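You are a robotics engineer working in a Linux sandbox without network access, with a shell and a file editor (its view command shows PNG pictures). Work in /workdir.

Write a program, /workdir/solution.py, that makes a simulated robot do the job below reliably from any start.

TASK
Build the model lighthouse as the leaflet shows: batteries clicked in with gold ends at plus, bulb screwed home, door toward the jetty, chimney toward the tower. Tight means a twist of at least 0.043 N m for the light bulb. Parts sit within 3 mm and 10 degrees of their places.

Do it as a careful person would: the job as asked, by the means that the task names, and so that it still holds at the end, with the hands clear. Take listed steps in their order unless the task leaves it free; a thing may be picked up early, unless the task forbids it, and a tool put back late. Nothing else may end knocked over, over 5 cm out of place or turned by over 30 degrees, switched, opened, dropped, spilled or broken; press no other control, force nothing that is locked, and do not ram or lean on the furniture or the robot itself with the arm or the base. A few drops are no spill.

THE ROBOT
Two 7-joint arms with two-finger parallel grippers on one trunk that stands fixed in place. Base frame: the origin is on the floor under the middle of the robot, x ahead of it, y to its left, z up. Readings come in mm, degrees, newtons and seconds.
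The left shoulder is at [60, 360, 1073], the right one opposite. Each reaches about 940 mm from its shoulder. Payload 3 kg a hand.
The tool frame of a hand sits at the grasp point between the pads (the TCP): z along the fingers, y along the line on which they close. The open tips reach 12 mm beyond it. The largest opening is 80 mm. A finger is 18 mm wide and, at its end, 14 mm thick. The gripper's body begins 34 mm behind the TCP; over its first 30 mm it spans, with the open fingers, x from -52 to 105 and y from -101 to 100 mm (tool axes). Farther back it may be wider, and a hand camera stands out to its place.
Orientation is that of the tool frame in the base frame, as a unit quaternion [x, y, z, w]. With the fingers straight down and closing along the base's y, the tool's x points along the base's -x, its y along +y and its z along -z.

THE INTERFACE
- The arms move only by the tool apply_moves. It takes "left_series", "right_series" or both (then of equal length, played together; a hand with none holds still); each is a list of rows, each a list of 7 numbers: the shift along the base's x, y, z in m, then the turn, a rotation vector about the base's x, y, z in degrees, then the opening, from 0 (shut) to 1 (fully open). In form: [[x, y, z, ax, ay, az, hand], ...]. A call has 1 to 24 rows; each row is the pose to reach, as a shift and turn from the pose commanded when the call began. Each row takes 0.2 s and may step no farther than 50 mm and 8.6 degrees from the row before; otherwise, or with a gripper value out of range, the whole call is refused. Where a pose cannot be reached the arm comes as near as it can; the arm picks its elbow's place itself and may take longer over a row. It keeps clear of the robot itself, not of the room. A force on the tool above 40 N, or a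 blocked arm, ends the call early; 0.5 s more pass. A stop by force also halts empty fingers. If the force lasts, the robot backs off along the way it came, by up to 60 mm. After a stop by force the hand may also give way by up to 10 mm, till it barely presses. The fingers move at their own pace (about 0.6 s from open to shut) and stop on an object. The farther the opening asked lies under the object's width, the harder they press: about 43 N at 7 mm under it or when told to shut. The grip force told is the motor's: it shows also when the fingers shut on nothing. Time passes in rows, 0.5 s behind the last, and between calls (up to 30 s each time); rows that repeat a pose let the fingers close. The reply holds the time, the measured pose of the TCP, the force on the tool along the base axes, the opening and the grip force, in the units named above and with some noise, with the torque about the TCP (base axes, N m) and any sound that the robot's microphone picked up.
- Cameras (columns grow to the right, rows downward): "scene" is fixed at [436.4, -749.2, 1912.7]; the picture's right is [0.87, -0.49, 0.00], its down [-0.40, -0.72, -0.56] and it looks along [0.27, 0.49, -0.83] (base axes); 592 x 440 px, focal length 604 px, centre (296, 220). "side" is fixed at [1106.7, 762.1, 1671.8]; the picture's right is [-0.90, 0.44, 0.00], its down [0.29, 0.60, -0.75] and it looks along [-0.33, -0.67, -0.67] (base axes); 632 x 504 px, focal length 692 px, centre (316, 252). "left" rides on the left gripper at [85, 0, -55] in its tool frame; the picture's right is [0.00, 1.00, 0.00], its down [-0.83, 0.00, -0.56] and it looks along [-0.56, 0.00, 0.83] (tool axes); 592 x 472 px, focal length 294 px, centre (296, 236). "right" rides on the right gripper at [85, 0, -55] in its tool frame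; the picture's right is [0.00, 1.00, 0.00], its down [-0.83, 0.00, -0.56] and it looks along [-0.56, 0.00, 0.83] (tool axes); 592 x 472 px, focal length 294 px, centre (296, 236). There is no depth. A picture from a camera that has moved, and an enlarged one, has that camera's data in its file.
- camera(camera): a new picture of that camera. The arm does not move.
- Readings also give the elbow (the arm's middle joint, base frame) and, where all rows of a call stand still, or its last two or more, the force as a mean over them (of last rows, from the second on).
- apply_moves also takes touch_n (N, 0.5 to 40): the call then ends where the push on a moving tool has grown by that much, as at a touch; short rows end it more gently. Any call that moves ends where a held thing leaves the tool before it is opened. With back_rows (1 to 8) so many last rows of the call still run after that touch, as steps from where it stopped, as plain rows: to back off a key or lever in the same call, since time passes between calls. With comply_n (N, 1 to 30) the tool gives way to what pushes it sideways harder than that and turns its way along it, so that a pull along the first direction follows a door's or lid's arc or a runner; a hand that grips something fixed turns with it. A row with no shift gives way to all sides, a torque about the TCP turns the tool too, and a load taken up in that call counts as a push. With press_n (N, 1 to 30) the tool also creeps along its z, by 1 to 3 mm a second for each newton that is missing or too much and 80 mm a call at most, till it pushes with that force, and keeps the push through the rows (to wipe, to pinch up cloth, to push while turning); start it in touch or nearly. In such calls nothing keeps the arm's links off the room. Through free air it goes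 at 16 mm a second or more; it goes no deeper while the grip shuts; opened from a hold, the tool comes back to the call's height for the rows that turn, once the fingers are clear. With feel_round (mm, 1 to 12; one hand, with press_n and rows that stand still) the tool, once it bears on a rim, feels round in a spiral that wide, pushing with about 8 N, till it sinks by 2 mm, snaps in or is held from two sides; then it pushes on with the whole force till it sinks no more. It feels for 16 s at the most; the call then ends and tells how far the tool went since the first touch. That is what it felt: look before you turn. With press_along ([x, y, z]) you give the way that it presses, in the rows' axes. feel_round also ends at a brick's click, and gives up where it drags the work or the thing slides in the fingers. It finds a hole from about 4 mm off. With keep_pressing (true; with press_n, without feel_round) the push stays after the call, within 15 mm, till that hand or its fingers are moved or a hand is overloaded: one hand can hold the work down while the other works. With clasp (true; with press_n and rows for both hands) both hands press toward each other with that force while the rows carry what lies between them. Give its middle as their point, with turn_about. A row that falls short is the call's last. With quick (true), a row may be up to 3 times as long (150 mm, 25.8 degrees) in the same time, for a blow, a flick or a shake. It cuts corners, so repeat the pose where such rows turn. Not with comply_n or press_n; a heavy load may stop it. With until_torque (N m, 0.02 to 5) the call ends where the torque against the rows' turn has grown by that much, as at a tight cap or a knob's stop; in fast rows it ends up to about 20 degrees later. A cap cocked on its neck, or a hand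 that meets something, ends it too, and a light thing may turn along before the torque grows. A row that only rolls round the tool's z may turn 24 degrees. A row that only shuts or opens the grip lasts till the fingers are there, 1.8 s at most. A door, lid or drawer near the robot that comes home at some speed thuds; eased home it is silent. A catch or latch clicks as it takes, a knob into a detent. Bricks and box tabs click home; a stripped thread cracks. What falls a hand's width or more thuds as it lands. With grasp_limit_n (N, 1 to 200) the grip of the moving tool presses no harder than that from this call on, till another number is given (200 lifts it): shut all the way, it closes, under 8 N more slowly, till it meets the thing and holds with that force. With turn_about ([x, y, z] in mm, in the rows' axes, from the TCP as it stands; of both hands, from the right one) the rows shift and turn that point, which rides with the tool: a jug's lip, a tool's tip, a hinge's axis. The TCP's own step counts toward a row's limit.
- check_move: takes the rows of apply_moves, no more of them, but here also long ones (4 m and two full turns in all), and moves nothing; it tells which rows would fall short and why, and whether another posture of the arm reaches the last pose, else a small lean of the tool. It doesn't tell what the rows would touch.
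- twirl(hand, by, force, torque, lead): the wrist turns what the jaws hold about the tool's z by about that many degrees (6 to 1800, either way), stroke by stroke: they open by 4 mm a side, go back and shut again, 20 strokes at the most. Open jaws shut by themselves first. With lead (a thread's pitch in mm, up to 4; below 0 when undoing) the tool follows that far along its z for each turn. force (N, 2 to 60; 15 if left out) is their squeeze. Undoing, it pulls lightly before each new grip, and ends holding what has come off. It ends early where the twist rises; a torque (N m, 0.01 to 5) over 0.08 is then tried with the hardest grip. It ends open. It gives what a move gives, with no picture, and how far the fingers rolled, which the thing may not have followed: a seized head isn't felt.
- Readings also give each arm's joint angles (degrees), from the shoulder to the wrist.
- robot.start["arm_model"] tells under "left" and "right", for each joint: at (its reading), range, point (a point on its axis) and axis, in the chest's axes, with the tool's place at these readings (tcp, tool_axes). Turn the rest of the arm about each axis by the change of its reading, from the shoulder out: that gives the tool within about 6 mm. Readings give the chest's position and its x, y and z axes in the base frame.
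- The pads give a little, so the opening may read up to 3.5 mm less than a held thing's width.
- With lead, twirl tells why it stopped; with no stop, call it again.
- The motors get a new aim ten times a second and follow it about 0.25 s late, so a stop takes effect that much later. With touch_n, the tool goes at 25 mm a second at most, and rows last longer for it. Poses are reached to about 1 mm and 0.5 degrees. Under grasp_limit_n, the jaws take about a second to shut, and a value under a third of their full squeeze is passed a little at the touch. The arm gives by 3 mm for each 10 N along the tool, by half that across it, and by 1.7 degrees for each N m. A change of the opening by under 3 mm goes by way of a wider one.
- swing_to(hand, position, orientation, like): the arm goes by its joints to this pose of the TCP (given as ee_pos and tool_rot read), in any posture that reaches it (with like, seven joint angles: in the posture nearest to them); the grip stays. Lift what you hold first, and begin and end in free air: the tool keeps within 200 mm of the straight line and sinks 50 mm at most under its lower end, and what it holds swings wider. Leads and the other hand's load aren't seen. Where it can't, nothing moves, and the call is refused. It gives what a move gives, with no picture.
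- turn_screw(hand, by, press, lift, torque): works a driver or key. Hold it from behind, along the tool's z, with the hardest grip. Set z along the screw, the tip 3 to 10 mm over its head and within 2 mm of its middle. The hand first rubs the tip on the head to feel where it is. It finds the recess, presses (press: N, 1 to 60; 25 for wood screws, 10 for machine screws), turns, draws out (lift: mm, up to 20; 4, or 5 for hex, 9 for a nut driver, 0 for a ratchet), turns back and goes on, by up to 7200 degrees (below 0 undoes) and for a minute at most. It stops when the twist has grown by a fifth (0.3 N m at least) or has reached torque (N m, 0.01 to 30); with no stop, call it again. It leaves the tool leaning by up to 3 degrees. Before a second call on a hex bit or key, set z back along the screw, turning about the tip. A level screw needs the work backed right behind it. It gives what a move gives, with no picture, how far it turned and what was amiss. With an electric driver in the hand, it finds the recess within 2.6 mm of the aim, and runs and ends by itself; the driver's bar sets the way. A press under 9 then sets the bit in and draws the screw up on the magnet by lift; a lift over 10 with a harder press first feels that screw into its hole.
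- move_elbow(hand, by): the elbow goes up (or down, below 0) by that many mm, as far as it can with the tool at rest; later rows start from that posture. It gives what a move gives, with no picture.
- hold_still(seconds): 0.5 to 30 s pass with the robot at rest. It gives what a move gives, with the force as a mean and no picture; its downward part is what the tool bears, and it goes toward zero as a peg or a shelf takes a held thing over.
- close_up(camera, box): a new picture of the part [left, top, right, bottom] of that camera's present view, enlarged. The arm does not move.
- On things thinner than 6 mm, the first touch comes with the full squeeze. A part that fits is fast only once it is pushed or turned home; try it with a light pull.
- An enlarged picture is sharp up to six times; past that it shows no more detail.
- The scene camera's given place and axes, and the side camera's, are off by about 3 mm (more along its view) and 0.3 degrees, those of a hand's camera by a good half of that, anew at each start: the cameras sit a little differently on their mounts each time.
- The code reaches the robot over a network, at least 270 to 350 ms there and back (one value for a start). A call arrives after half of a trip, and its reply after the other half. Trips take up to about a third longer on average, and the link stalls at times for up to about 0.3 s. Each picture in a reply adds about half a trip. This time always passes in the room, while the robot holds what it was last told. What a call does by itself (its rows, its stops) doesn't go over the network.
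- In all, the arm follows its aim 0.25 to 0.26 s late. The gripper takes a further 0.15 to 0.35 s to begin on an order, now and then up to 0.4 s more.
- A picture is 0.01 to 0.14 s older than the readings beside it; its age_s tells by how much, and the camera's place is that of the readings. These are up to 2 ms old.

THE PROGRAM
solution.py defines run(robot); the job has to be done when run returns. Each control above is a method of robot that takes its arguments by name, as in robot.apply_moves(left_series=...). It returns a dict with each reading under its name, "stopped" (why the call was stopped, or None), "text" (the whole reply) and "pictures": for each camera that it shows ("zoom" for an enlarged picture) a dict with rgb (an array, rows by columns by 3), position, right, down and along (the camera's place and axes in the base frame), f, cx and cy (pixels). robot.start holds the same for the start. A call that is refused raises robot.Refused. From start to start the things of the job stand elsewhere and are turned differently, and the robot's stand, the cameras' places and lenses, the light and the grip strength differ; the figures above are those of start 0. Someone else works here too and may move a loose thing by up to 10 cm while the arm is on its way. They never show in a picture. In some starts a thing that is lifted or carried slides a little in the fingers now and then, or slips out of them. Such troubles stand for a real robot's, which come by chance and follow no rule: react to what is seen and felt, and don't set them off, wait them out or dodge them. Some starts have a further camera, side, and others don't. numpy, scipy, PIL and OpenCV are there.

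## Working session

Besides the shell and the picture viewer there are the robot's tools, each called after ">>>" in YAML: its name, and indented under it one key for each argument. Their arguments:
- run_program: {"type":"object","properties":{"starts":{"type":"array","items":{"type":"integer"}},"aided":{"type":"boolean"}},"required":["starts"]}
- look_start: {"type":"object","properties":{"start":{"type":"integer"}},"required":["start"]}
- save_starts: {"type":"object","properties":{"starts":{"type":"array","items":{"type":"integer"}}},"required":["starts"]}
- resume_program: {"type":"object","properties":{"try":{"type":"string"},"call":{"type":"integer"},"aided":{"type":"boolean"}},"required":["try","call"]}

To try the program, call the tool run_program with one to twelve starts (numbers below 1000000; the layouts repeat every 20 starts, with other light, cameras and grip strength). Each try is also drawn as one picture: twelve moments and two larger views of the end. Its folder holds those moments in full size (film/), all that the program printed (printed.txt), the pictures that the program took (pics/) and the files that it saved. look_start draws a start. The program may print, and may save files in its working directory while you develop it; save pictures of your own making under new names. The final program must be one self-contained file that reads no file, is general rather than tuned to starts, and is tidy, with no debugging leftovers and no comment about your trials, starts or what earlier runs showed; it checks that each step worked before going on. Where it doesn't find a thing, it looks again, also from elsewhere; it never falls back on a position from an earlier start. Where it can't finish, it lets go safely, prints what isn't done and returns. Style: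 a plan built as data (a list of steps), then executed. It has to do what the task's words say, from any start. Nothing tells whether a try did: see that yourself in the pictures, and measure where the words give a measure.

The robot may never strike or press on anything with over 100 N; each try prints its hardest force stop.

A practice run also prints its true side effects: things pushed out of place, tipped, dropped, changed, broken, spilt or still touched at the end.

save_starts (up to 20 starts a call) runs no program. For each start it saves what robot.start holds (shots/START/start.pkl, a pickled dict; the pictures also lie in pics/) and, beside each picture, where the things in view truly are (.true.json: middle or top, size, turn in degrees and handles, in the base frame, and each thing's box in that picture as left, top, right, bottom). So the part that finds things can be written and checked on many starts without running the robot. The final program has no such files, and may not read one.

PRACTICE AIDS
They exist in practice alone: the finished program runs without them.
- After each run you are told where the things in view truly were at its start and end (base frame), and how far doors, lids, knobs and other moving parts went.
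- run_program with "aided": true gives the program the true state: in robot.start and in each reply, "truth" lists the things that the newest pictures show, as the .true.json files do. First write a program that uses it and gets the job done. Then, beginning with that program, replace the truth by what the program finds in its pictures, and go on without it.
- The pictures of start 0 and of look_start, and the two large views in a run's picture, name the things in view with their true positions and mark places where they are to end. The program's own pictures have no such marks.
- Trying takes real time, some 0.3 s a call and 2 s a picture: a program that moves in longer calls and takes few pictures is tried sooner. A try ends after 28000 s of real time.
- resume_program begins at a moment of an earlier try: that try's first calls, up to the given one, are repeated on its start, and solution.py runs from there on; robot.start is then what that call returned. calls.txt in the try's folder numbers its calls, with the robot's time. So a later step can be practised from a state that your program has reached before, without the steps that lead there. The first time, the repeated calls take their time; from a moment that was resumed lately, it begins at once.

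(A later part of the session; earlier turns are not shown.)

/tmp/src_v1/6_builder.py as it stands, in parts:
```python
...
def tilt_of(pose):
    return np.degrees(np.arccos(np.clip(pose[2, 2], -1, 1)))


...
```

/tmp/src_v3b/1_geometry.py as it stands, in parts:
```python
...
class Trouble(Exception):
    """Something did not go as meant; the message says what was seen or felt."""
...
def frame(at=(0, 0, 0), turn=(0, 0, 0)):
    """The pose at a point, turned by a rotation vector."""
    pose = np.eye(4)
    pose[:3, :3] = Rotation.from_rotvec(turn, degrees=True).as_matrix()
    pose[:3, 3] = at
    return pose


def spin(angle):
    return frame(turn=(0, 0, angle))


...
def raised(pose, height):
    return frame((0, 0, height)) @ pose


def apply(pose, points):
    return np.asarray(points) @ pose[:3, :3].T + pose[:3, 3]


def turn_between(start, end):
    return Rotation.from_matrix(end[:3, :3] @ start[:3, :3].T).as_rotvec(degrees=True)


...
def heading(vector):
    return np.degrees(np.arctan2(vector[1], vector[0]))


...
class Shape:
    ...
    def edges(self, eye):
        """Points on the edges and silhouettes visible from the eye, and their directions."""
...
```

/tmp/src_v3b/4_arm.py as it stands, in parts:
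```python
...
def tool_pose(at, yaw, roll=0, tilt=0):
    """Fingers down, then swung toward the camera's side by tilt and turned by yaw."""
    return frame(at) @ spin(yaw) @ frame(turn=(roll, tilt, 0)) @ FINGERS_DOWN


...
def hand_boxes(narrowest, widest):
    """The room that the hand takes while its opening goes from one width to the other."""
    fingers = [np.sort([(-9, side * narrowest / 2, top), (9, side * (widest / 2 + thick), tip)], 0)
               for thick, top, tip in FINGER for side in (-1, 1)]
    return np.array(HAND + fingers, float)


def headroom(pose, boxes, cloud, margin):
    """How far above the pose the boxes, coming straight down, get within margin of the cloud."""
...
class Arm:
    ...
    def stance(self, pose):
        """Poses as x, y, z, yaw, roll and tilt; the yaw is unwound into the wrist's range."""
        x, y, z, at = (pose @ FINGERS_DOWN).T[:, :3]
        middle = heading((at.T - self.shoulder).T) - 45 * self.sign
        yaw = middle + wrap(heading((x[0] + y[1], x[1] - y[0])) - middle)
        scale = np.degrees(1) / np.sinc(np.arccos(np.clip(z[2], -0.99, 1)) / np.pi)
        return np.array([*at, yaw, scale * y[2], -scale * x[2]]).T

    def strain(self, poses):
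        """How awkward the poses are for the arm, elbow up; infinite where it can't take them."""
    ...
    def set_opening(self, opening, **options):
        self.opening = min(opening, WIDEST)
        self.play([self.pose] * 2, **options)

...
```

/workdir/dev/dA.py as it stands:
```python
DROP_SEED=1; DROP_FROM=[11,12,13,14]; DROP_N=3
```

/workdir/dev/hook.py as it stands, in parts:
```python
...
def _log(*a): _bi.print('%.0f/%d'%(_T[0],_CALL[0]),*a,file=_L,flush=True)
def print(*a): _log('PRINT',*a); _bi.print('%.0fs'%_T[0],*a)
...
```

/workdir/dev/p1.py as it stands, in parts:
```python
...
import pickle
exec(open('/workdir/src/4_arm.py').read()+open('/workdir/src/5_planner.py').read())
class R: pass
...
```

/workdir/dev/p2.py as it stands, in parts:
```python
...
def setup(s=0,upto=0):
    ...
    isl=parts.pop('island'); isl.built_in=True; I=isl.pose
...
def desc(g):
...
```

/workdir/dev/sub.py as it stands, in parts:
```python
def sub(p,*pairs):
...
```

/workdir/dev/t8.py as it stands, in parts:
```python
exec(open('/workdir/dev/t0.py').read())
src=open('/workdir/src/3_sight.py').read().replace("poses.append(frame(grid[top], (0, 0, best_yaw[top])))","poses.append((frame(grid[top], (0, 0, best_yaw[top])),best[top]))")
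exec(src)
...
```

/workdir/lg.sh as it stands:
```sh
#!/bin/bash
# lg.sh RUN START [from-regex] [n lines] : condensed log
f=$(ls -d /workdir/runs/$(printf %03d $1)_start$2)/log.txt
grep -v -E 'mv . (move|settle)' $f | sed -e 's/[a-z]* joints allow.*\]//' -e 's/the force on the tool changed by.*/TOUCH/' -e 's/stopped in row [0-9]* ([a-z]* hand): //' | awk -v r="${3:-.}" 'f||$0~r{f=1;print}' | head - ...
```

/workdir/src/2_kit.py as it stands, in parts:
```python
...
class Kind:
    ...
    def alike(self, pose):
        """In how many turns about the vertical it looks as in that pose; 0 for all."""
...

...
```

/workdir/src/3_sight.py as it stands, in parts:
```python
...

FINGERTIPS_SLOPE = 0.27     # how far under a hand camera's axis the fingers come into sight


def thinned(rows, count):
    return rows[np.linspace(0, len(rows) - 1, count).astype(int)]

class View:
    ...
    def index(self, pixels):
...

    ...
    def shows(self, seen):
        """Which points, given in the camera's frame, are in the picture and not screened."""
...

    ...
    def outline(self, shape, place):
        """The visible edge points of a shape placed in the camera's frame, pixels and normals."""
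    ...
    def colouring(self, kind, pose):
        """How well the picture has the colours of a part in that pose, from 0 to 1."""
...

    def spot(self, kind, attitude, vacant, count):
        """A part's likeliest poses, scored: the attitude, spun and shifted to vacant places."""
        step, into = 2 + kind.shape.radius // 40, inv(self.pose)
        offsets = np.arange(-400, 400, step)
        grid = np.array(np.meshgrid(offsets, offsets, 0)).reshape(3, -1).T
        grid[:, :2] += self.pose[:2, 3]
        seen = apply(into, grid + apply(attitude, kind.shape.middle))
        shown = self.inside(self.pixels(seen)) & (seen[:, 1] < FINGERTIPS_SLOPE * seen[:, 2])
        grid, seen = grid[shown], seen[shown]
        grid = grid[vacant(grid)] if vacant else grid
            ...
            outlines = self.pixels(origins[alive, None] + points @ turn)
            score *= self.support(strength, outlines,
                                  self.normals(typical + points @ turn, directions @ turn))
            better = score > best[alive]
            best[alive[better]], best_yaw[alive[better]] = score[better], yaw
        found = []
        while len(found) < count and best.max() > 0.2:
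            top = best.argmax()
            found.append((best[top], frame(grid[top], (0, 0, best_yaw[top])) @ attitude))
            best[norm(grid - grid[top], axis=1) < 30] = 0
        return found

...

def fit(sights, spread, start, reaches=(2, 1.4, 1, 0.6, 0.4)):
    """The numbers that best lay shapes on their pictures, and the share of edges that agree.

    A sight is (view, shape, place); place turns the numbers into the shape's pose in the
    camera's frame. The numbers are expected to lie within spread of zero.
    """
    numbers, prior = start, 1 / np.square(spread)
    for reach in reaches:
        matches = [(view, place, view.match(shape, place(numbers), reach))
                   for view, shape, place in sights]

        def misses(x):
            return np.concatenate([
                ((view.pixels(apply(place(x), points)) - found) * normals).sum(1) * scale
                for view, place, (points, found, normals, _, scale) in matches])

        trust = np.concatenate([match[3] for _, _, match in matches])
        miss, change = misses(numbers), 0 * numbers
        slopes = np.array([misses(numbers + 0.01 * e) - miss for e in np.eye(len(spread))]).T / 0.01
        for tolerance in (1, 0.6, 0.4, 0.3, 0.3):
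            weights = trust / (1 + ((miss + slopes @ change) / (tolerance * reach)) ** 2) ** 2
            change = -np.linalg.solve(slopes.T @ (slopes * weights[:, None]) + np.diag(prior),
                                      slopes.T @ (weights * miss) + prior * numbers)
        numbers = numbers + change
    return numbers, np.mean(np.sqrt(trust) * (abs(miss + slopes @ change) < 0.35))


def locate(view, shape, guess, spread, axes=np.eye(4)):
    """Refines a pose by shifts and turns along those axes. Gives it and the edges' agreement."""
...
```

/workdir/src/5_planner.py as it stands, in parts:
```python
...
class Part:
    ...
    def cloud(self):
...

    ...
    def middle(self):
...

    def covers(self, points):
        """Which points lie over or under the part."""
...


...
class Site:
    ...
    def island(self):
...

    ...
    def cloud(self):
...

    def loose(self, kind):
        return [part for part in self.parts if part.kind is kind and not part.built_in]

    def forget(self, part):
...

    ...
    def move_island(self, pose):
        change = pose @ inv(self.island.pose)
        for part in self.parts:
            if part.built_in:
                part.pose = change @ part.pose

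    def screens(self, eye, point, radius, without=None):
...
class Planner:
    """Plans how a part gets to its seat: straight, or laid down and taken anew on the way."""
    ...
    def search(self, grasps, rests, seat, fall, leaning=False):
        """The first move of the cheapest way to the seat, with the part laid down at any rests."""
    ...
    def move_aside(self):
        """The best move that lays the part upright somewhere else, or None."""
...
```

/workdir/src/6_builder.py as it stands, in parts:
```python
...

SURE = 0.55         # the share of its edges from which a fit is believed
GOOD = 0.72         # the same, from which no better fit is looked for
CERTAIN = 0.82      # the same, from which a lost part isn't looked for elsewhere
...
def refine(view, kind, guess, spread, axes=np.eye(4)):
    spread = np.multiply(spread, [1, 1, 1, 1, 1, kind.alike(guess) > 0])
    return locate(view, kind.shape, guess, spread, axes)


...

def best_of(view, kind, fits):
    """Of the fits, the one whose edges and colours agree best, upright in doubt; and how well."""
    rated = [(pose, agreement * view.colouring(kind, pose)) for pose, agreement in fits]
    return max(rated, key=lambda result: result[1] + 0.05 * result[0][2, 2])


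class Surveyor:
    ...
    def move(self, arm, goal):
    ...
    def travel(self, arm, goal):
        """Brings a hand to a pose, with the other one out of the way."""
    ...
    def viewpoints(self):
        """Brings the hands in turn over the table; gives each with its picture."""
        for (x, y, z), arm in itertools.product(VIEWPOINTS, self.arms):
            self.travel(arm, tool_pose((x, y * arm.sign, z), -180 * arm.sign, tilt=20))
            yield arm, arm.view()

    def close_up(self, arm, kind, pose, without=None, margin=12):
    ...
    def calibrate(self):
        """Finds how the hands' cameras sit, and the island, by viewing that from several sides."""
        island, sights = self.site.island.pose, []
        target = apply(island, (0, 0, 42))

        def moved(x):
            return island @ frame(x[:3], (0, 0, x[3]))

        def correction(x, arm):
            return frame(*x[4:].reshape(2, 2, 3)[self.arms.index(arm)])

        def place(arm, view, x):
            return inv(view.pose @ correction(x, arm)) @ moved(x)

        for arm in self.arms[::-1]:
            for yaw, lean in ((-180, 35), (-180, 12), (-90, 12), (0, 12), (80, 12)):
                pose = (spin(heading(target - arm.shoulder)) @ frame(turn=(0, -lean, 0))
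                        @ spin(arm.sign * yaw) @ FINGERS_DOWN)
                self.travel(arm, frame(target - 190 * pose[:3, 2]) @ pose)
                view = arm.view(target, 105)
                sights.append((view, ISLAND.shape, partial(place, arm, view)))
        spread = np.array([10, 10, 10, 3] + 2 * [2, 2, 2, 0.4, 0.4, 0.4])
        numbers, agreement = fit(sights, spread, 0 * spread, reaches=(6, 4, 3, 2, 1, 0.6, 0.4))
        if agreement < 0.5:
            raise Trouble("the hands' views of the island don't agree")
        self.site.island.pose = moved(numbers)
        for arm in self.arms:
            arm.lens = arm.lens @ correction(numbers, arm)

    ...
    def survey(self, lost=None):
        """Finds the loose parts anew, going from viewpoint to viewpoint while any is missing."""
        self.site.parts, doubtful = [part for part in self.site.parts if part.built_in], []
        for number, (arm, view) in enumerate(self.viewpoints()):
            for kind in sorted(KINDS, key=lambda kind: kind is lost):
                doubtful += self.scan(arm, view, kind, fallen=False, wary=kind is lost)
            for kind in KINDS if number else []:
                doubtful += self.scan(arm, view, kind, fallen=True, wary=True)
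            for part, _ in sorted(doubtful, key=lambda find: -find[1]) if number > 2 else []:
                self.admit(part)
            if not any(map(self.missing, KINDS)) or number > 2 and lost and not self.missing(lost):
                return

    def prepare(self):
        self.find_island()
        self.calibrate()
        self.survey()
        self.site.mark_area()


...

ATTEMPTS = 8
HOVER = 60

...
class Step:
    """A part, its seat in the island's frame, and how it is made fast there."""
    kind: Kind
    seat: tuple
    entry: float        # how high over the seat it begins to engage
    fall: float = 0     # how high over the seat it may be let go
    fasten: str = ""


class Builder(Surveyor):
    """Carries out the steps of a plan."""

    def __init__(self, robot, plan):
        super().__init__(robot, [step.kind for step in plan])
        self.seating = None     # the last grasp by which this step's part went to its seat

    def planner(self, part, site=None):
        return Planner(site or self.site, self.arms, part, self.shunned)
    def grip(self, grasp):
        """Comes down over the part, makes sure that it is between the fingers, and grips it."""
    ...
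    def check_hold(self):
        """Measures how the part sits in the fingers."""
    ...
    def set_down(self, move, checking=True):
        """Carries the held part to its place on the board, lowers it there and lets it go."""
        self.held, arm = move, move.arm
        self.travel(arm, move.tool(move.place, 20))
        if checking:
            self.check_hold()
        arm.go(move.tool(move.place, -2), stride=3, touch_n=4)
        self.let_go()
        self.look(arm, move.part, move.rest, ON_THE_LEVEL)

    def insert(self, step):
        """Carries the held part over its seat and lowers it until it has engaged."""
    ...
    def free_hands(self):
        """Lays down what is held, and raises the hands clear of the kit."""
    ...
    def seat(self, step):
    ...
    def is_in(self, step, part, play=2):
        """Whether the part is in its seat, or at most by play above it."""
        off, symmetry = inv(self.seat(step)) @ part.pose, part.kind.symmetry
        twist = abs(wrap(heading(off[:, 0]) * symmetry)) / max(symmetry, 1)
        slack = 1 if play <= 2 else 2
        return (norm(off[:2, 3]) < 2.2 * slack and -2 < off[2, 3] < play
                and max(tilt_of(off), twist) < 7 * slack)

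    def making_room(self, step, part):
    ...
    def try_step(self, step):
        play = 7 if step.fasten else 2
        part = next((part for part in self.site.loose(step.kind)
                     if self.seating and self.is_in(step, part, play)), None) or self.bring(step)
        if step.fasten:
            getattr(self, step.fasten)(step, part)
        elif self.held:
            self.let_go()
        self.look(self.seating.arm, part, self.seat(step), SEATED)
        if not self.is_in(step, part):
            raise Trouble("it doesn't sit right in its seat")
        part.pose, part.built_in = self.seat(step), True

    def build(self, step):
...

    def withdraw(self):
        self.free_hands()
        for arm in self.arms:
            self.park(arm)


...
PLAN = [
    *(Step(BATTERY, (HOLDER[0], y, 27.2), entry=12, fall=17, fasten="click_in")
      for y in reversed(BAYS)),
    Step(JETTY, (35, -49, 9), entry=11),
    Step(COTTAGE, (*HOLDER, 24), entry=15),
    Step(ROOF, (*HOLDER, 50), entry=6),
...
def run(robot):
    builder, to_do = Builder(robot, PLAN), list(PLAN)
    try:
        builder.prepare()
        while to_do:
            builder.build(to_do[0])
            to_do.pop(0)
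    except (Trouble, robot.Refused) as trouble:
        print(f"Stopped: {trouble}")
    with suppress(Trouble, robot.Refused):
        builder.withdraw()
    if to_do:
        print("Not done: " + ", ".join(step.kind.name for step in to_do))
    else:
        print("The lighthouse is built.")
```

```bash
cd /workdir; cat > /tmp/ed3.py <<'EOF'
import sys; sys.path.insert(0,'dev')
from sub import sub
sub('src/3_sight.py',
 ('''    def spot(self, kind, attitude, vacant, count):
''','''    def exposure(self, shape, pose):
        """The share of a shape's outline that is in sight."""
        place = inv(self.pose) @ pose
        return self.shows(apply(place, shape.edges(inv(place)[:3, 3])[0])).mean()

    def spot(self, kind, attitude, vacant, count):
'''),
 ('''            found.append((best[top], frame(grid[top], (0, 0, best_yaw[top])) @ attitude))
            best[norm(grid - grid[top], axis=1) < 30] = 0
''','''            pose = frame(grid[top], (0, 0, best_yaw[top])) @ attitude
            if self.exposure(kind.shape, pose) > 0.4:
                found.append((best[top], pose))
            best[norm(grid - grid[top], axis=1) < 25] = 0
'''),
)
sub('src/5_planner.py',
 ('''    def loose(self, kind):
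''','''    def built_in(self):
        return [part for part in self.parts if part.built_in]

    def loose(self, kind):
'''),
 ('''        for part in self.parts:
            if part.built_in:
                part.pose = change @ part.pose
''','''        for part in self.built_in():
            part.pose = change @ part.pose
'''),
)
sub('src/6_builder.py',
 ('''    spread = np.multiply(spread, [1, 1, 1, 1, 1, kind.alike(guess) > 0])
    return locate(view, kind.shape, guess, spread, axes)
''','''    """Refines a part's pose. Its turn is the more doubtful, the smaller it is."""
    turning = max(1, 40 / kind.shape.radius) if kind.alike(guess) else 0
    return locate(view, kind.shape, guess, np.multiply(spread, [1, 1, 1, 1, 1, turning]), axes)
'''),
 ('''    rated = [(pose, agreement * view.colouring(kind, pose)) for pose, agreement in fits]
''','''    rated = [(pose, agreement * view.colouring(kind, pose)
              * min(1, view.exposure(kind.shape, pose) / 0.8)) for pose, agreement in fits]
'''),
 ('''            yield arm, arm.view()
''','''            built = self.site.built_in() if self.site else []
            yield arm, arm.view(screens=[(part.kind.shape, part.pose) for part in built])

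    def face(self, arm, target, yaw, lean):
        """Points a hand at a target, leaning away from its shoulder and turned by yaw."""
        pose = (spin(heading(target - arm.shoulder)) @ frame(turn=(0, -lean, 0))
                @ spin(arm.sign * yaw) @ FINGERS_DOWN)
        self.travel(arm, frame(target - 190 * pose[:3, 2]) @ pose)
'''),
 ('''                pose = (spin(heading(target - arm.shoulder)) @ frame(turn=(0, -lean, 0))
                        @ spin(arm.sign * yaw) @ FINGERS_DOWN)
                self.travel(arm, frame(target - 190 * pose[:3, 2]) @ pose)
                view''','''                self.face(arm, target, yaw, lean)
                view'''),
 ("        self.site.parts, doubtful = [part for part in self.site.parts if part.built_in], []\n",
  "        self.site.parts, doubtful = self.site.built_in(), []\n"),
 ('''    def prepare(self):
''','''    def measure(self, parts):
        """The poses of built-in parts by views from several sides, and how well edges agree."""
        sights = {part: [] for part in parts}

        def place(view, part, x):
            return inv(view.pose) @ part.pose @ frame(x[:3], x[3:])

        for arm, (yaw, lean) in itertools.product(self.arms[::-1], ((-180, 30), (0, 18))):
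            self.face(arm, apply(self.site.island.pose, (0, 0, 105)), yaw, lean)
            for part in parts:
                with suppress(Trouble):
                    view = self.close_up(arm, part.kind, part.pose, without=part)
                    if view.exposure(part.kind.shape, part.pose) > 0.25:
                        sights[part].append((view, part.kind.shape, partial(place, view, part)))
        for part in parts:
            spread = np.array([4, 4, 4, 4, 4, 8 if part.kind.symmetry else 1e-3])
            numbers, agreement = max((fit(sights[part], spread, 0 * spread, reaches)
                                      for reaches in (NEAR, FAR)), key=lambda result: result[1])
            yield part.pose @ frame(numbers[:3], numbers[3:]), agreement

    def prepare(self):
'''),
 ("0 * spread, reaches=(6, 4, 3, 2, 1, 0.6, 0.4))","0 * spread, FAR)"),
 ('''        self.seating = None     # the last grasp by which this step's part went to its seat
''','''        self.seating = None     # the last grasp by which this step's part went to its seat
        self.built = {}         # the part of each step that is done
'''),
 ('''        if checking:
            self.check_hold()
''','''        if checking and abs(move.grip.aside) < 1:
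            self.check_hold()
'''),
 ('''        slack = 1 if play <= 2 else 2
        return (norm(off[:2, 3]) < 2.2 * slack and -2 < off[2, 3] < play
                and max(tilt_of(off), twist) < 7 * slack)
''','''        slack, cloud = 1 if play <= 2 else 2, part.kind.shape.cloud
        return (norm(off[:2, 3]) < 2.2 * slack and -2 < off[2, 3] < play
                and max(tilt_of(off), twist) < 7 * slack
                and (apply(off, cloud) - cloud)[:, 2].max() < 1.4 * play)
'''),
 ('''        part.pose, part.built_in = self.seat(step), True
''','''        part.pose, part.built_in, self.built[step] = self.seat(step), True, part
'''),
 ('''    def withdraw(self):
''','''    def inspect(self):
        """The steps to be done again: those whose parts have left their seats, or stand on such."""
        steps, again = [step for step in self.built if not step.fasten], []
        (island, _), *found = self.measure([self.site.island, *map(self.built.get, steps)])
        self.site.move_island(island)
        for step, (pose, agreement) in zip(steps, found):
            part = Part(step.kind, pose)
            if agreement < ABSENT:
                print(f"{step.kind.name}: it isn't in its seat any more")
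                self.site.forget(self.built.pop(step))
            elif agreement >= SURE and not self.is_in(step, part):
                print(f"{step.kind.name}: it has shifted in its seat")
                self.built[step].pose = pose
            elif not any(step.stands_on(other) for other in again):
                continue
            again.append(step)
        return again

    def dismantle(self, steps):
        """Takes these steps' parts off the model, from the top down, and lays them on the board."""
        for step in reversed([step for step in steps if step in self.built]):
            if any(other.stands_on(step) for other in self.built):
                raise Trouble(f"the {step.kind.name} can't be taken off")
            part = self.built.pop(step)
            part.built_in = False
            if move := self.planner(part).move_aside():
                self.grip(move)
                self.set_down(move)

    def withdraw(self):
'''),
 ('''    fasten: str = ""
''','''    fasten: str = ""

    def stands_on(self, other):
        below = Part(other.kind, frame(other.seat))
        return self.seat[2] > other.seat[2] + 5 and below.covers(np.array([self.seat]))[0]
'''),
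 ('''SURE = 0.55         # the share of its edges from which a fit is believed
''','''ABSENT = 0.3        # the share of a part's edges under which it is taken to be gone
SURE = 0.55         # the same, from which a fit is believed
'''),
 ('''        builder.prepare()
        while to_do:
            builder.build(to_do[0])
            to_do.pop(0)
''','''        builder.prepare()
        for _ in range(ROUNDS):
            builder.dismantle(to_do)
            while to_do:
                builder.build(to_do[0])
                to_do.pop(0)
            to_do = builder.inspect()
            if not to_do:
                break
'''),
 ("ATTEMPTS = 8\n","ATTEMPTS = 8        # at each step\nROUNDS = 3          # of building, and of mending what the inspection finds\n"),
)
sub('src/3_sight.py',
 ("def fit(sights, spread, start, reaches=(2, 1.4, 1, 0.6, 0.4)):","def fit(sights, spread, start, reaches=NEAR):"),
 ('''FINGERTIPS_SLOPE = 0.27     # how far under a hand camera's axis the fingers come into sight
''','''FINGERTIPS_SLOPE = 0.27     # how far under a hand camera's axis the fingers come into sight

# How far from a shape's edges those of the picture are looked for, in each round of a fit.
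NEAR, FAR = (2, 1.4, 1, 0.6, 0.4), (6, 4, 3, 2, 1, 0.6, 0.4)
'''))
EOF
python3 /tmp/ed3.py; awk 'length>100{print FILENAME": "FNR": "length}' src/*.py
cat > dev/i1.py <<'EOF'
from p2 import *
arms,parts,I,site=setup(0,15)
for arm in arms:
  for yaw,lean in((-180,30),(0,18),(0,25),(-90,25)):
    target=apply(I,(0,0,105))
    pose=(spin(heading(target-arm.shoulder))@frame(turn=(0,-lean,0))@spin(arm.sign*yaw)@FINGERS_DOWN); pose=frame(target-190*pose[:3,2])@pose
    print(arm.side,yaw,lean,arm.stance(pose),arm.strain(pose[None]),headroom(pose,hand_boxes(0,80),site.cloud(),10))
for a in PLAN: print(a.kind.name,[b.kind.name for b in PLAN if b.stands_on(a)])
for n in('dome','lantern','chimney','roof','cottage','jetty'):
    parts[n].built_in=False; g=Planner(site,arms,parts[n]).move_aside(); print(n,desc(g))
    if g: parts[n].pose=g.rest
EOF
cd dev; python3 i1.py
```

```text
right -180 30 [ 650.4 -151.6 1017.5  199.4   -0.    30. ] [0.7] -inf
right 0 18 [ 684.6 -139.5 1033.7   19.4    0.   -18. ] [0.] -inf
right 0 25 [ 664.3 -146.7 1025.2   19.4    0.   -25. ] [0.] -inf
right -90 25 [ 664.3 -146.7 1025.2  109.4  -25.    -0. ] [0.] -inf
left -180 30 [ 662.4  -65.2 1017.5 -215.2    0.    30. ] [0.7] -inf
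left 0 18 [ 692.   -86.1 1033.7  -35.2    0.   -18. ] [0.] -inf
left 0 25 [ 674.4  -73.7 1025.2  -35.2    0.   -25. ] [0.] -inf
left -90 25 [ 674.4  -73.7 1025.2 -125.2   25.    -0. ] [0.] -inf
battery []
battery []
jetty []
cottage ['roof', 'chimney']
roof ['chimney']
chimney []
widest drum ['wide drum', 'middling drum', 'narrow drum', 'narrowest drum', 'gallery', 'bulb', 'lantern', 'dome']
wide drum ['middling drum', 'narrow drum', 'narrowest drum', 'gallery', 'bulb', 'lantern', 'dome']
middling drum ['narrow drum', 'narrowest drum', 'gallery', 'bulb', 'lantern', 'dome']
narrow drum ['narrowest drum', 'gallery', 'bulb', 'lantern', 'dome']
narrowest drum ['gallery', 'bulb', 'lantern', 'dome']
gallery ['lantern', 'dome']
bulb ['lantern', 'dome']
lantern ['dome']
dome []
dome r w44/6 c2.8 y160>60 t8>8 ro0>0 r0 to [ 723.  -283.9] tilt 0>0
lantern r w38/15 c2.7 y130>200 t15>15 ro0>0 r0 to [723.   84.1] tilt 0>0
chimney r w14/9 c3.1 y90>45 t-8>-8 ro0>0 r0 to [ 795.  -315.9] tilt 0>0
roof r w58/8 c5.0 y90>45 t-0>-0 ro0>0 r0 to [ 747.  -355.9] tilt 0>0
cottage r w56/14 c2.2 y90>-0 t-8>-8 ro0>0 r0 to [ 827.  -259.9] tilt 0>0
jetty l w74/3 c5.8 y-180>-135 t33>33 ro-0>-0 r0 to [811.  140.1] tilt 0>0
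```

```bash
cd /workdir; cat > /tmp/ed4.py <<'EOF'
import sys,re; sys.path.insert(0,'dev')
from sub import sub
s=open('src/6_builder.py').read()
a=s.index("    def measure(self, parts):"); b=s.index("    def prepare(self):")
s=s[:a]+'''    def measure(self, parts):
        """Views built-in parts from several sides. Gives their poses and the edges' agreement."""
        views = {part: [] for part in parts}
        for arm, (yaw, lean) in itertools.product(self.arms[::-1], ((-180, 30), (0, 22))):
            self.face(arm, apply(self.site.island.pose, (0, 0, 105)), yaw, lean)
            for part in parts:
                with suppress(Trouble):
                    view = self.close_up(arm, part.kind, part.pose, without=part)
                    if view.exposure(part.kind.shape, part.pose) > 0.25:
                        views[part].append(view)
        return [triangulate(views[part], part.kind, part.pose) for part in parts]

'''+s[b:]
a=s.index("    def inspect(self):"); b=s.index("    def withdraw(self):")
s=s[:a]+'''    def inspect(self):
        """The steps to be done again: their parts have left their seats, or stand on such."""
        fast = [step for step in self.built if step.fasten]
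        steps = [step for step in self.built
                 if step not in fast and not any(other.stands_on(step) for other in fast)]
        (pose, agreement), *found = self.measure([self.site.island, *map(self.built.get, steps)])
        if agreement >= SURE:
            self.site.move_island(pose)
        again = []
        for step, (pose, agreement) in zip(steps, found):
            if agreement < ABSENT:
                print(f"{step.kind.name}: it isn't in its seat any more")
                self.site.forget(self.built.pop(step))
            elif agreement >= SURE and not self.is_in(step, Part(step.kind, pose)):
                print(f"{step.kind.name}: it has shifted in its seat")
                self.built[step].pose = pose
            elif not any(map(step.stands_on, again)):
                continue
            again.append(step)
        return again

    def dismantle(self, steps):
        """Takes these steps' parts off the model, from the top down, and lays them on the board."""
        for part in [self.built.pop(step) for step in reversed(steps) if step in self.built]:
            part.built_in = False
            try:
                if move := self.planner(part).move_aside():
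                    self.grip(move)
                    self.set_down(move)
            except Trouble as trouble:
                print(f"{part.kind.name}, taking it off: {trouble}")
                self.free_hands()

'''+s[b:]
open('src/6_builder.py','w').write(s)
sub('src/6_builder.py',
 ('''        below = Part(other.kind, frame(other.seat))
        return self.seat[2] > other.seat[2] + 5 and below.covers(np.array([self.seat]))[0]
''','''        upper, lower = (Part(step.kind, frame(step.seat)) for step in (self, other))
        return upper.middle[2] > lower.middle[2] and lower.covers(upper.middle[None])[0]
'''),
 ('''def best_of(view''','''def triangulate(views, kind, guess):
    """Refines a part's pose in several pictures at once. Gives it and the edges' agreement."""
    def place(view, x):
        return inv(view.pose) @ guess @ frame(x[:3], x[3:])

    if not views:
        raise Trouble(f"the {kind.name} is out of sight")
    sights = [(view, kind.shape, partial(place, view)) for view in views]
    spread = np.array([4, 4, 4, 4, 4, 8 if kind.symmetry else 1e-3])
    numbers, agreement = max((fit(sights, spread, 0 * spread, reaches) for reaches in (NEAR, FAR)),
                             key=lambda result: result[1])
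    return guess @ frame(numbers[:3], numbers[3:]), agreement


def best_of(view'''))
EOF
python3 /tmp/ed4.py; awk 'length>100{print FILENAME": "FNR": "length}' src/*.py; (cd dev; python3 i1.py | sed -n '9,23p')
cat >> dev/hook.py <<'EOF'
_tri=triangulate
def triangulate(views,kind,guess):
    pose,q=_tri(views,kind,guess); off=inv(guess)@pose; ims=[]
    for view in views:
        im=np.ascontiguousarray(view.image[:,:,::-1]).astype(np.uint8)
        with suppress(Trouble):
            for u in view.outline(kind.shape,inv(view.pose)@pose)[1]: cv2.circle(im,tuple(np.round(u*16).astype(int).tolist()),14,(255,0,255),-1,cv2.LINE_AA,4)
        ims.append(cv2.resize(im,(400,320)))
    _N[0]+=1; cv2.imwrite('o%03d.jpg'%_N[0],np.hstack(ims))
    _log('  TRI',_N[0],kind.name,len(views),'q%.2f'%q,pose[:3,3],'d',off[:3,3],turn_between(np.eye(4),off))
    return pose,q
EOF
cat > dev/knock.py <<'EOF'


# ======== development: knocks a built-in part on purpose, to practise the inspection
_insp=Builder.inspect; _K=[0]
def _inspect(self):
    if not _K[0]:
        _K[0]=1; arm=self.arms[0]; I=self.site.island.pose
        mode=int(abs(arm.robot.start['left_ee_pos'][0])*10+KNOCK_SEED)%3; _log('KNOCK',mode)
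        def T(x,y,z,yaw): return I@tool_pose((x,y,z),yaw)
        arm.opening=0
        if mode==0: a,b=T(95,20,84,180),T(70,20,84,180)      # roof from its far end
        if mode==1: a,b=T(50,20,112,180),T(30,20,112,180)    # chimney
        if mode==2: a,b=T(35,-85,28,90),T(35,-62,31,90)      # jetty
        self.travel(arm,raised(a,60)); arm.go(a,stride=10); arm.go(b,stride=8,touch_n=5); arm.go(raised(b,40),stride=10); arm.set_opening(80)
    return _insp(self)
Builder.inspect=_inspect
KNOCK_SEED=0
EOF
echo "DROP_SEED=1; DROP_FROM=[12,13,14]; DROP_N=2" > dev/dA.py; ./build.sh hook drop dA knock
```

```text
battery []
battery []
jetty []
cottage ['roof', 'chimney']
roof ['chimney']
chimney []
widest drum ['wide drum', 'middling drum', 'narrow drum', 'narrowest drum', 'gallery', 'bulb', 'lantern', 'dome']
wide drum ['middling drum', 'narrow drum', 'narrowest drum', 'gallery', 'bulb', 'lantern', 'dome']
middling drum ['narrow drum', 'narrowest drum', 'gallery', 'bulb', 'lantern', 'dome']
narrow drum ['narrowest drum', 'gallery', 'bulb', 'lantern', 'dome']
narrowest drum ['gallery', 'bulb', 'lantern', 'dome']
gallery ['bulb', 'lantern', 'dome']
bulb ['lantern', 'dome']
lantern ['dome']
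dome []
1793 solution.py
```

>>> run_program:
  starts: [1,3,4]
  aided: true

```text
start 1: the program ran to its end; ended at 1278 s after 517 calls; force stops 0; side effects: none; picture: runs/029_start1/film.png
truly, at the start (base frame, mm): cottage middle [845.0, -290.0, 764.0], turned -90.0 degrees; cottage roof middle [755.0, -292.0, 768.0], turned -90.0 degrees; chimney middle [687.0, -355.0, 761.0], turned -90.0 degrees; jetty middle [683.0, -280.0, 754.0], turned -90.0 degrees; widest tower drum middle [850.0, 95.0, 760.0], turned -90.0 degrees; wide tower drum middle [760.0, 30.0, 760.0], turned -90.0 degrees; middling tower drum middle [825.0, 170.0, 760.0], turned -90.0 degrees; narrow tower drum middle [760.0, 108.0, 760.0], turned -90.0 degrees; narrowest tower drum middle [747.0, 175.0, 760.0], turned -90.0 degrees; gallery middle [850.0, 8.0, 755.0], turned -90.0 degrees; lantern middle [840.0, -390.0, 765.0], turned -90.0 degrees; lantern dome middle [765.0, -392.0, 766.0], turned -90.0 degrees; battery middle [690.0, 130.0, 756.0], turned -90.0 degrees; battery middle [690.0, 40.0, 756.0], turned -90.0 degrees; light bulb middle [695.0, -415.0, 766.0], turned -90.0 degrees; orange t-shirt middle [717.0, 315.0, 765.0]
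truly, at the end (base frame, mm): cottage middle [760.0, -163.0, 788.0], turned -90.0 degrees; cottage roof middle [760.0, -164.0, 818.0], turned -90.0 degrees; chimney middle [760.0, -145.0, 841.0], turned -90.0 degrees; jetty middle [691.0, -155.0, 763.0], turned -90.0 degrees; widest tower drum middle [759.0, -69.0, 784.0], turned -79.0 degrees; wide tower drum middle [760.0, -69.0, 808.0], turned -80.0 degrees; middling tower drum middle [760.0, -69.0, 832.0], turned -140.0 degrees; narrow tower drum middle [760.0, -69.0, 856.0], turned -171.0 degrees; narrowest tower drum middle [760.0, -69.0, 880.0], turned 159.0 degrees; gallery middle [760.0, -69.0, 899.0], turned -77.0 degrees; lantern middle [840.0, -390.0, 765.0], turned -90.0 degrees; lantern dome middle [765.0, -392.0, 766.0], turned -90.0 degrees; battery middle [772.0, -163.0, 782.0], turned -90.0 degrees; battery middle [748.0, -163.0, 782.0], turned -90.0 degrees; light bulb middle [695.0, -94.0, 766.0], turned 84.0 degrees; teal t-shirt middle [698.0, -555.0, 762.0]
803s bulb, attempt 1: dropped on purpose
867s bulb, attempt 2: no hand can take it from where it lies to its seat
933s bulb, attempt 3: no hand can take it from where it lies to its seat
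970s bulb, attempt 4: no hand can take it from where it lies to its seat
1056s bulb, attempt 5: no hand can take it from where it lies to its seat
1124s bulb, attempt 6: no hand can take it from where it lies to its seat
1192s bulb, attempt 7: no hand can take it from where it lies to its seat
1260s bulb, attempt 8: no hand can take it from where it lies to its seat
1260s Stopped: gave up on the bulb
1277s Not done: bulb, lantern, dome

start 3: the program ran to its end; ended at 1722 s after 715 calls; force stops 0; side effects: none; picture: runs/029_start3/film.png
truly, at the start (base frame, mm): cottage middle [845.0, -290.0, 764.0], turned -90.0 degrees; cottage roof middle [755.0, -292.0, 768.0], turned -90.0 degrees; chimney middle [687.0, -355.0, 761.0], turned -90.0 degrees; jetty middle [683.0, -280.0, 754.0], turned -90.0 degrees; widest tower drum middle [850.0, 95.0, 760.0], turned -90.0 degrees; wide tower drum middle [760.0, 30.0, 760.0], turned -90.0 degrees; middling tower drum middle [825.0, 170.0, 760.0], turned -90.0 degrees; narrow tower drum middle [760.0, 108.0, 760.0], turned -90.0 degrees; narrowest tower drum middle [747.0, 175.0, 760.0], turned -90.0 degrees; gallery middle [850.0, 8.0, 755.0], turned -90.0 degrees; lantern middle [840.0, -390.0, 765.0], turned -90.0 degrees; lantern dome middle [765.0, -392.0, 766.0], turned -90.0 degrees; battery middle [690.0, 130.0, 756.0], turned -90.0 degrees; battery middle [690.0, 40.0, 756.0], turned -90.0 degrees; light bulb middle [695.0, -415.0, 766.0], turned -90.0 degrees; model island middle [740.0, -120.0, 825.0], turned -90.0 degrees
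truly, at the end (base frame, mm): cottage middle [760.0, -161.0, 788.0], turned -90.0 degrees; cottage roof middle [760.0, -161.0, 818.0], turned -90.0 degrees; chimney middle [760.0, -143.0, 841.0], turned -90.0 degrees; jetty middle [691.0, -155.0, 763.0], turned -90.0 degrees; widest tower drum middle [761.0, -68.0, 784.0], turned -80.0 degrees; wide tower drum middle [761.0, -68.0, 808.0], turned -80.0 degrees; middling tower drum middle [761.0, -68.0, 832.0], turned -140.0 degrees; narrow tower drum middle [760.0, -68.0, 856.0], turned -170.0 degrees; narrowest tower drum middle [761.0, -68.0, 879.0], turned 159.0 degrees; gallery middle [760.0, -68.0, 899.0], turned 91.0 degrees; lantern middle [759.0, -68.0, 916.0], turned -20.0 degrees; lantern dome middle [759.0, -67.0, 945.0], turned -13.0 degrees; battery middle [772.0, -162.0, 782.0], turned -91.0 degrees; battery middle [748.0, -162.0, 782.0], turned -90.0 degrees; light bulb middle [760.0, -68.0, 909.0], turned -34.0 degrees; teal t-shirt middle [698.0, -555.0, 762.0]
279s battery, attempt 1: the right arm stopped: stopped in row 15 (right hand): the held thing left the tool; the commanded pose is now the measured one
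418s cottage, attempt 1: it isn't where it should be
582s cottage, attempt 2: the right arm stopped: stopped in row 8 (right hand): the held thing left the tool; the commanded pose is now the measured one
1034s gallery, attempt 1: the left arm stopped: stopped in row 3 (left hand): the held thing left the tool; the commanded pose is now the measured one
1105s gallery, attempt 2: it isn't where it should be
1200s bulb, attempt 1: dropped on purpose
1537s dome, attempt 1: dropped on purpose
1584s dome, attempt 2: the right arm stopped: stopped in row 18 (right hand): the held thing left the tool; the commanded pose is now the measured one
1710s Stopped: the lantern is out of sight
1722s The lighthouse is built.

start 4: the program ran to its end; ended at 1740 s after 638 calls; force stops 0; side effects: none; picture: runs/029_start4/film.png
truly, at the start (base frame, mm): cottage middle [845.0, -290.0, 764.0], turned -90.0 degrees; cottage roof middle [755.0, -292.0, 768.0], turned -90.0 degrees; chimney middle [687.0, -355.0, 761.0], turned -90.0 degrees; jetty middle [683.0, -280.0, 754.0], turned -90.0 degrees; widest tower drum middle [850.0, 95.0, 760.0], turned -90.0 degrees; wide tower drum middle [760.0, 30.0, 760.0], turned -90.0 degrees; middling tower drum middle [825.0, 170.0, 760.0], turned -90.0 degrees; narrow tower drum middle [760.0, 108.0, 760.0], turned -90.0 degrees; narrowest tower drum middle [747.0, 175.0, 760.0], turned -90.0 degrees; gallery middle [850.0, 8.0, 755.0], turned -90.0 degrees; lantern middle [840.0, -390.0, 765.0], turned -90.0 degrees; lantern dome middle [765.0, -392.0, 766.0], turned -90.0 degrees; battery middle [690.0, 130.0, 756.0], turned -90.0 degrees; battery middle [690.0, 40.0, 756.0], turned -90.0 degrees; light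 bulb middle [695.0, -415.0, 766.0], turned -90.0 degrees; orange t-shirt middle [717.0, 315.0, 765.0]
truly, at the end (base frame, mm): cottage middle [761.0, -162.0, 788.0], turned -90.0 degrees; cottage roof middle [760.0, -162.0, 818.0], turned -90.0 degrees; chimney middle [761.0, -144.0, 841.0], turned -90.0 degrees; jetty middle [691.0, -155.0, 763.0], turned -90.0 degrees; widest tower drum middle [760.0, -68.0, 784.0], turned -79.0 degrees; wide tower drum middle [760.0, -68.0, 808.0], turned -79.0 degrees; middling tower drum middle [759.0, -68.0, 832.0], turned -140.0 degrees; narrow tower drum middle [759.0, -68.0, 856.0], turned -170.0 degrees; narrowest tower drum middle [760.0, -68.0, 880.0], turned 160.0 degrees; gallery middle [760.0, -68.0, 899.0], turned -61.0 degrees; lantern middle [840.0, -390.0, 765.0], turned -90.0 degrees; lantern dome middle [765.0, -392.0, 766.0], turned -90.0 degrees; battery middle [772.0, -162.0, 782.0], turned -90.0 degrees; battery middle [748.0, -162.0, 782.0], turned -90.0 degrees; light bulb middle [729.0, -89.0, 787.0], turned 28.0 degrees; teal t-shirt middle [698.0, -555.0, 762.0]
823s bulb, attempt 1: dropped on purpose
920s bulb, attempt 2: no hand can take it from where it lies to its seat
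1045s bulb, attempt 3: no hand can take it from where it lies to its seat
1178s bulb, attempt 4: no hand can take it from where it lies to its seat
1307s bulb, attempt 5: no hand can take it from where it lies to its seat
1437s bulb, attempt 6: no hand can take it from where it lies to its seat
1594s bulb, attempt 7: no hand can take it from where it lies to its seat
1703s bulb, attempt 8: no hand can take it from where it lies to its seat
1703s Stopped: gave up on the bulb
1740s Not done: bulb, lantern, dome
```

```bash
cd /workdir; ./lg.sh 29 1 'DROPPED bulb' 400 | grep -v "mv . park\|mv . lift\|TRUE [^l]" | awk '/attempt 2/{exit} {print}' | awk '!/identify/ || ($6+0>=0) {split($0,a," q"); if(!/identify/ || substr(a[2],1,4)+0>0.6) print}' | cut -c1-150 | head -30; echo;  ./lg.sh 29 4 'DROPPED bulb' 400 | grep -v "mv . park\|mv . lift\|TRUE [^l]" | awk '/attempt 2/{exit} {print}' | awk '{split($0,a," q"); if(!/identify/ || substr(a[2],1,4)+0>0.6) print}' | cut -c1-150 | head -30; grep "TRI\|KNOCK" runs/029_start3/log.txt
```

```text
803/367 DROPPED bulb [731.9 -87.  928.7]
803/367 PRINT bulb, attempt 1: dropped on purpose
805/368     mv r holds<free_hands<build<run [732.2 -86.2 955.8  61.6  -0.3   0.3] F [-0.5, 0.2, 0.5] w 0.1 J [-2, 44, 34, 79, -26, 66, -26]
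806/369     mv r set_opening<free_hands<build [732.2 -86.2 955.8  61.6  -0.3   0.3] F [-0.2, 0.0, 0.2] w 8.2 J [-2, 44, 34, 79, -26, 66, -26]
810/372   TRUE light bulb [695.0, -94.0, 766.0] 84.0 90
810/372   LOC 84 find_again bulb q0.36 c0.40 [760.2 -68.8 896.2] d [-0.1 -0.1 -0.6] [ 0. -0.  0.] 0.2s
810/372   LOC 85 find_again bulb q0.40 c0.40 [759.7 -69.1 896.2] d [-0.6 -0.5 -0.6] [ 0.1 -0.   0. ] 0.2s
816/375   LOC 86 identify dome q0.92 c1.00 [ 764.6 -392.3  748.1] d [ 0.1 -1.5  0. ] [-0.  0. -0.] 0.2s
816/376   LOC 87 identify lantern q0.75 c1.00 [ 839.7 -390.8  748.1] d [1.1 0.  0. ] [-0. -0.  0.] 0.2s
829/379     mv r untwist<park<travel<viewpoints [ 449.8 -450.4 1052.2   89.8   -0.2   -0.2] F [0.4, -0.7, 0.6] w 8.2 J [-6, -25, -7, 147, -3, 58, -100
834/384   LOC 112 identify bulb q0.86 c0.88 [710.4 -96.9 766. ] d [-1.1  1.5 -0. ] [ 0.  -0.  -6.1] 0.2s
834/384   LOC 118 identify bulb q0.76 c0.88 [709.7 -97.3 764.5] d [-0.5 -1.9  2.5] [ -1.7  -3.4 -17.9] 0.2s
834/385   LOC 121 identify bulb q0.90 c0.88 [710.4 -96.9 766. ] d [-1.1  1.6 -0. ] [ 0.  -0.  -6.2] 0.2s
834/385   LOC 127 identify bulb q0.63 c0.95 [ 701.  -109.9  760.6] d [ 0.2  0.6 -0.7] [-1.1 -0.3 -5. ] 0.2s
834/386   LOC 131 identify bulb q0.62 c0.70 [791.1 -35.7 776. ] d [-1.1  4.  -4.6] [-1.3  0.2  1.2] 0.2s
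834/386   LOC 136 identify bulb q0.68 c0.60 [788.1 -32.7 778.3] d [-0.2  2.9 -3. ] [-2.1 -0.2 11.2] 0.2s
834/386   LOC 137 identify bulb q0.63 c0.70 [789.1 -35.4 776.4] d [-0.1  0.6 -0.6] [-0.6  0.2  5.1] 0.2s
867/391   LOC 143 identify bulb q0.88 c1.00 [710.7 -95.5 766. ] d [-1.3  0.2  0. ] [ 0.   0.  -4.6] 0.2s
867/391   LOC 144 identify bulb q0.79 c1.00 [709.9 -95.3 761.1] d [-1.2  0.1  0. ] [-0.   0.  -4.1] 0.2s
867/391   LOC 145 identify bulb q0.62 c0.85 [715.4 -96.1 781. ] d [-0.6 -0.4  0. ] [ 0.  -0.  -4.5] 0.2s
867/391   LOC 146 identify bulb q0.61 c0.85 [715.3 -96.  781.1] d [-0.6 -0.5  0.1] [ 0.  -0.2 -3.8] 0.2s
867/391   LOC 147 identify bulb q0.64 c0.82 [714.  -95.9 776.1] d [-1.1 -1.   0. ] [-0.   0.  -1.9] 0.2s

823/378 DROPPED bulb [758.3 -68.  927.1]
823/378 PRINT bulb, attempt 1: dropped on purpose
825/379     mv r holds<free_hands<build<run [758.4 -67.7 954.2  70.2   0.1  -0.3] F [0.0, -0.2, 0.2] w 0.0 J [2, 50, 34, 67, -27, 70, -36]
827/380     mv r set_opening<free_hands<build [758.4 -67.7 954.2  70.2   0.1  -0.3] F [1.3, -0.3, 0.8] w 5.7 J [2, 50, 34, 67, -27, 70, -36]
831/383   TRUE light bulb [729.0, -89.0, 787.0] 28.0 0
831/383   LOC 87 find_again bulb q0.44 c0.40 [760.  -68.4 896.4] d [-0.1 -0.1 -0.4] [ 0. -0. -0.] 0.2s
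831/383   LOC 88 find_again bulb q0.43 c0.40 [759.8 -68.6 896.5] d [-0.2 -0.4 -0.4] [0.1 0.2 0. ] 0.2s
836/386   LOC 89 identify dome q0.94 c1.00 [ 765.6 -392.4  748.1] d [-0.4 -1.6  0. ] [-0.  0. -0.] 0.2s
836/387   LOC 90 identify lantern q0.77 c1.00 [ 840.7 -390.6  748.1] d [0.7 0.3 0. ] [-0. -0. -0.] 0.2s
849/391     mv r untwist<park<travel<viewpoints [ 449.8 -450.  1053.1   90.2   -0.1   -0.1] F [-0.2, 0.5, -0.3] w 5.7 J [-6, -25, -7, 147, -3, 58, -10
854/396   LOC 115 identify bulb q0.67 c1.00 [731.9 -78.3 776.1] d [ 2.3  3.8 -0. ] [ 0.  -0.   0.7] 0.2s
854/396   LOC 116 identify bulb q0.75 c1.00 [731.5 -80.5 773.6] d [ 1.9  1.5 -2.7] [ 1.  -0.1  0.6] 0.2s
854/396   LOC 119 identify bulb q0.75 c1.00 [732.  -78.1 776.1] d [ 2.3  2.  -0. ] [0.  0.  0.3] 0.2s
854/396   LOC 122 identify bulb q0.77 c1.00 [731.4 -78.1 776.3] d [-0.1 -0.2 -0.1] [1.3 0.  1.9] 0.2s
854/396   LOC 123 identify bulb q0.71 c1.00 [727.8 -76.1 783.5] d [-1.1  1.1 -1.1] [-0.5  0.2 11.6] 0.2s
854/396   LOC 124 identify bulb q0.71 c1.00 [732.7 -76.2 780.2] d [ 0.4  1.4 -1.9] [ 0.2 -0.4 -5.9] 0.2s
854/396   LOC 125 identify bulb q0.65 c1.00 [731.8 -77.5 774.9] d [ 0.4  1.7 -2.7] [-0.1 -0.6 -4.7] 0.2s
854/396   LOC 126 identify bulb q0.74 c1.00 [733.  -78.8 773.4] d [ 0.6  1.7 -2.6] [-0.  -0.3 -1.7] 0.2s
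854/396   LOC 127 identify bulb q0.73 c1.00 [734.3 -77.4 776.1] d [ 0.9  1.6 -2.6] [0.3 0.  0.9] 0.2s
854/396   LOC 128 identify bulb q0.75 c1.00 [733.1 -76.2 781.3] d [ 0.4  1.3 -1.7] [-0.2  0.1  1.1] 0.2s
854/398   LOC 144 identify bulb q0.69 c0.85 [782.4 -35.  766. ] d [-0.6 -2.4  0. ] [0.  0.  1.9] 0.2s
854/398   LOC 145 identify bulb q0.68 c0.76 [782.2 -34.  767.5] d [-0.8 -1.4  1.3] [0.9 0.5 1.5] 0.2s
854/398   LOC 148 identify bulb q0.70 c0.85 [782.3 -35.  766.1] d [-0.1 -0.  -0.1] [ 0.6  0.3 -0.3] 0.2s
854/398   LOC 149 identify bulb q0.65 c0.80 [785.  -33.6 772.9] d [ 0.7  1.2 -1.3] [-0.3  0.5 -8.2] 0.2s
854/398   LOC 150 identify bulb q0.67 c0.55 [783.1 -33.1 771.4] d [ 0.   2.1 -2.1] [-1.5 -0.6 -0.9] 0.2s
854/398   LOC 151 identify bulb q0.63 c0.64 [781.2 -33.6 767.9] d [-0.6  1.7 -1.9] [0.3 0.2 2.2] 0.2s
854/398   LOC 152 identify bulb q0.64 c0.83 [782.1 -35.9 766.2] d [-0.4 -0.3  0.3] [ 0.2  0.2 -0.8] 0.2s
854/398   LOC 153 identify bulb q0.66 c0.66 [781.  -35.1 765.1] d [-0.8  0.8 -1. ] [0.1 0.2 4.6] 0.2s
854/398   LOC 154 identify bulb q0.62 c0.70 [782.6 -33.4 768.8] d [-0.2  1.5 -1.6] [ 0.3  0.2 -1.9] 0.2s
893/403   LOC 157 identify bulb q0.66 c0.93 [735.9 -68.3 781. ] d [-0.1  2.7  0. ] [-0.   0.  -0.6] 0.2s
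1643/668 KNOCK 0
1710/713   TRI 448 island 4 q0.71 [ 740.2 -119.5  747.9] d [-0.7  0.4 -0.3] [ 0.2 -0.1 -0.2]
1710/713   TRI 449 jetty 4 q0.99 [ 691.  -154.8  757.2] d [-0.5  0.2  0. ] [ 1.2 -0.2 -0.2]
1710/713   TRI 450 cottage 4 q0.71 [ 759.7 -160.9  771.8] d [-1.3 -0.2 -0.4] [ 0.1 -0.  -0.2]
1710/713   TRI 451 roof 4 q0.83 [ 760.2 -160.9  798. ] d [-1.3  0.3 -0.2] [-0.8 -0.2 -0.2]
1710/713   TRI 452 chimney 4 q0.95 [ 760.1 -143.1  828.2] d [-1.1  0.3 -0. ] [ 0.3 -0.1 -0.1]
```

```bash
cd /workdir; python3 - <<'EOF'
import glob,re,collections
tot=collections.Counter(); dr=collections.Counter()
for f in sorted(glob.glob('runs/0*_start*/log.txt')):
    L=open(f).read().split('\n'); run,st=re.search(r'(\d+)_start(\d+)',f).groups()
    last=None;t0=0;name=''
    for i,l in enumerate(L):
        if ' PLAN ' in l: name=' '.join(l.split()[2:5])
        if 'set_opening<grip' in l or 'set_opening<pick' in l or 'set_opening<take' in l: t0=int(l.split('/')[0]); tot[int(st)]+=1
        if ' mv ' in l and 'left the tool' in l:
            dr[int(st)]+=1
            print(run,st,name,'dt',int(l.split('/')[0])-t0,l.split()[3],re.search(r'\[.*?\]',l)[0],re.search(r'row \d+',l)[0])
print({s:(dr[s],tot[s]) for s in sorted(tot)})
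EOF
```

```text
015 7 battery right 14.2 dt 3 lift<take [690.7 129.3 786.   89.8  -0.5 -15.1] row 5
015 7 lantern right 38 dt 5 move<travel [ 804.9 -252.1  880.3   24.7    0.2   -8.6] row 10
022 10 battery right 14.2 dt 4 move<travel [706.    3.3 926.4  89.8  -0.6  -0.2] row 7
022 10 gallery left 54 dt 4 move<travel [ 776.4   55.9  897.3 -152.3   -0.1   22.1] row 8
022 17 battery right 14.2 dt 7 move<travel [ 745.8 -163.7  836.8   89.7    0.   -15.1] row 21
022 18 battery right 14.2 dt 4 move<travel [708.8  32.3 854.9  90.   -0.3 -15.1] row 7
022 19 battery right 14.2 dt 5 move<travel [726.1 -45.7 970.8  90.2   0.3 -14.8] row 13
023 10 battery left 49.8 dt 3 move<travel [691.1 160.6 784.9  -0.1  -0.1  -0. ] row 7
023 10 battery right 14.2 dt 9 move<travel [673.6 -22.8 791.7   8.3  -0.   -0.6] row 22
026 16 battery right 14.2 dt 11 move<travel [673.7 -63.2 809.6  41.    0.1 -14.9] row 7
026 16 battery left 49.8 dt 4 move<travel [681.9  17.3 818.5 -66.6  -0.4  14.7] row 9
026 16 battery right 14.2 dt 10 move<travel [671.6 -74.1 812.4  17.8   0.1  -0.4] row 7
026 16 chimney right 14 dt 7 _insert<bring<try_step [ 670.9 -169.2  814.7   90.     0.4    0.1] row 18
027 2 battery right 14.2 dt 9 move<travel [677.2 -16.1 807.2   5.3  -0.1   0. ] row 2
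027 2 widest drum left dt 6 move<travel [ 813.5   68.1  848.5 -187.9    0.1   28.4] row 9
027 3 gallery left 6 dt 13 set_down<bring [ 748.5  143.5  778.1 -109.8    0.3   37. ] row 8
029 3 battery right 14.2 dt 12 move<travel [ 690.9 -129.3  809.1   54.1   -0.4   -0.2] row 15
029 3 cottage right 56 dt 4 move<travel [ 823.7 -246.7  817.8  -62.3    0.3   -0.3] row 8
029 3 gallery left 6 dt 5 move<travel [ 860.6   29.5  799.6 -210.    -0.1   33.2] row 3
029 3 dome right 43.6 dt 10 move<travel [ 824.3 -224.8  864.4   94.3    0.2    8.2] row 18
{0: (0, 16), 1: (0, 49), 2: (2, 43), 3: (5, 58), 4: (0, 31), 5: (0, 16), 6: (0, 17), 7: (2, 19), 8: (0, 16), 9: (0, 16), 10: (4, 37), 11: (0, 17), 13: (0, 22), 14: (0, 16), 15: (0, 17), 16: (4, 48), 17: (1, 3), 18: (1, 48), 19: (1, 2)}
```

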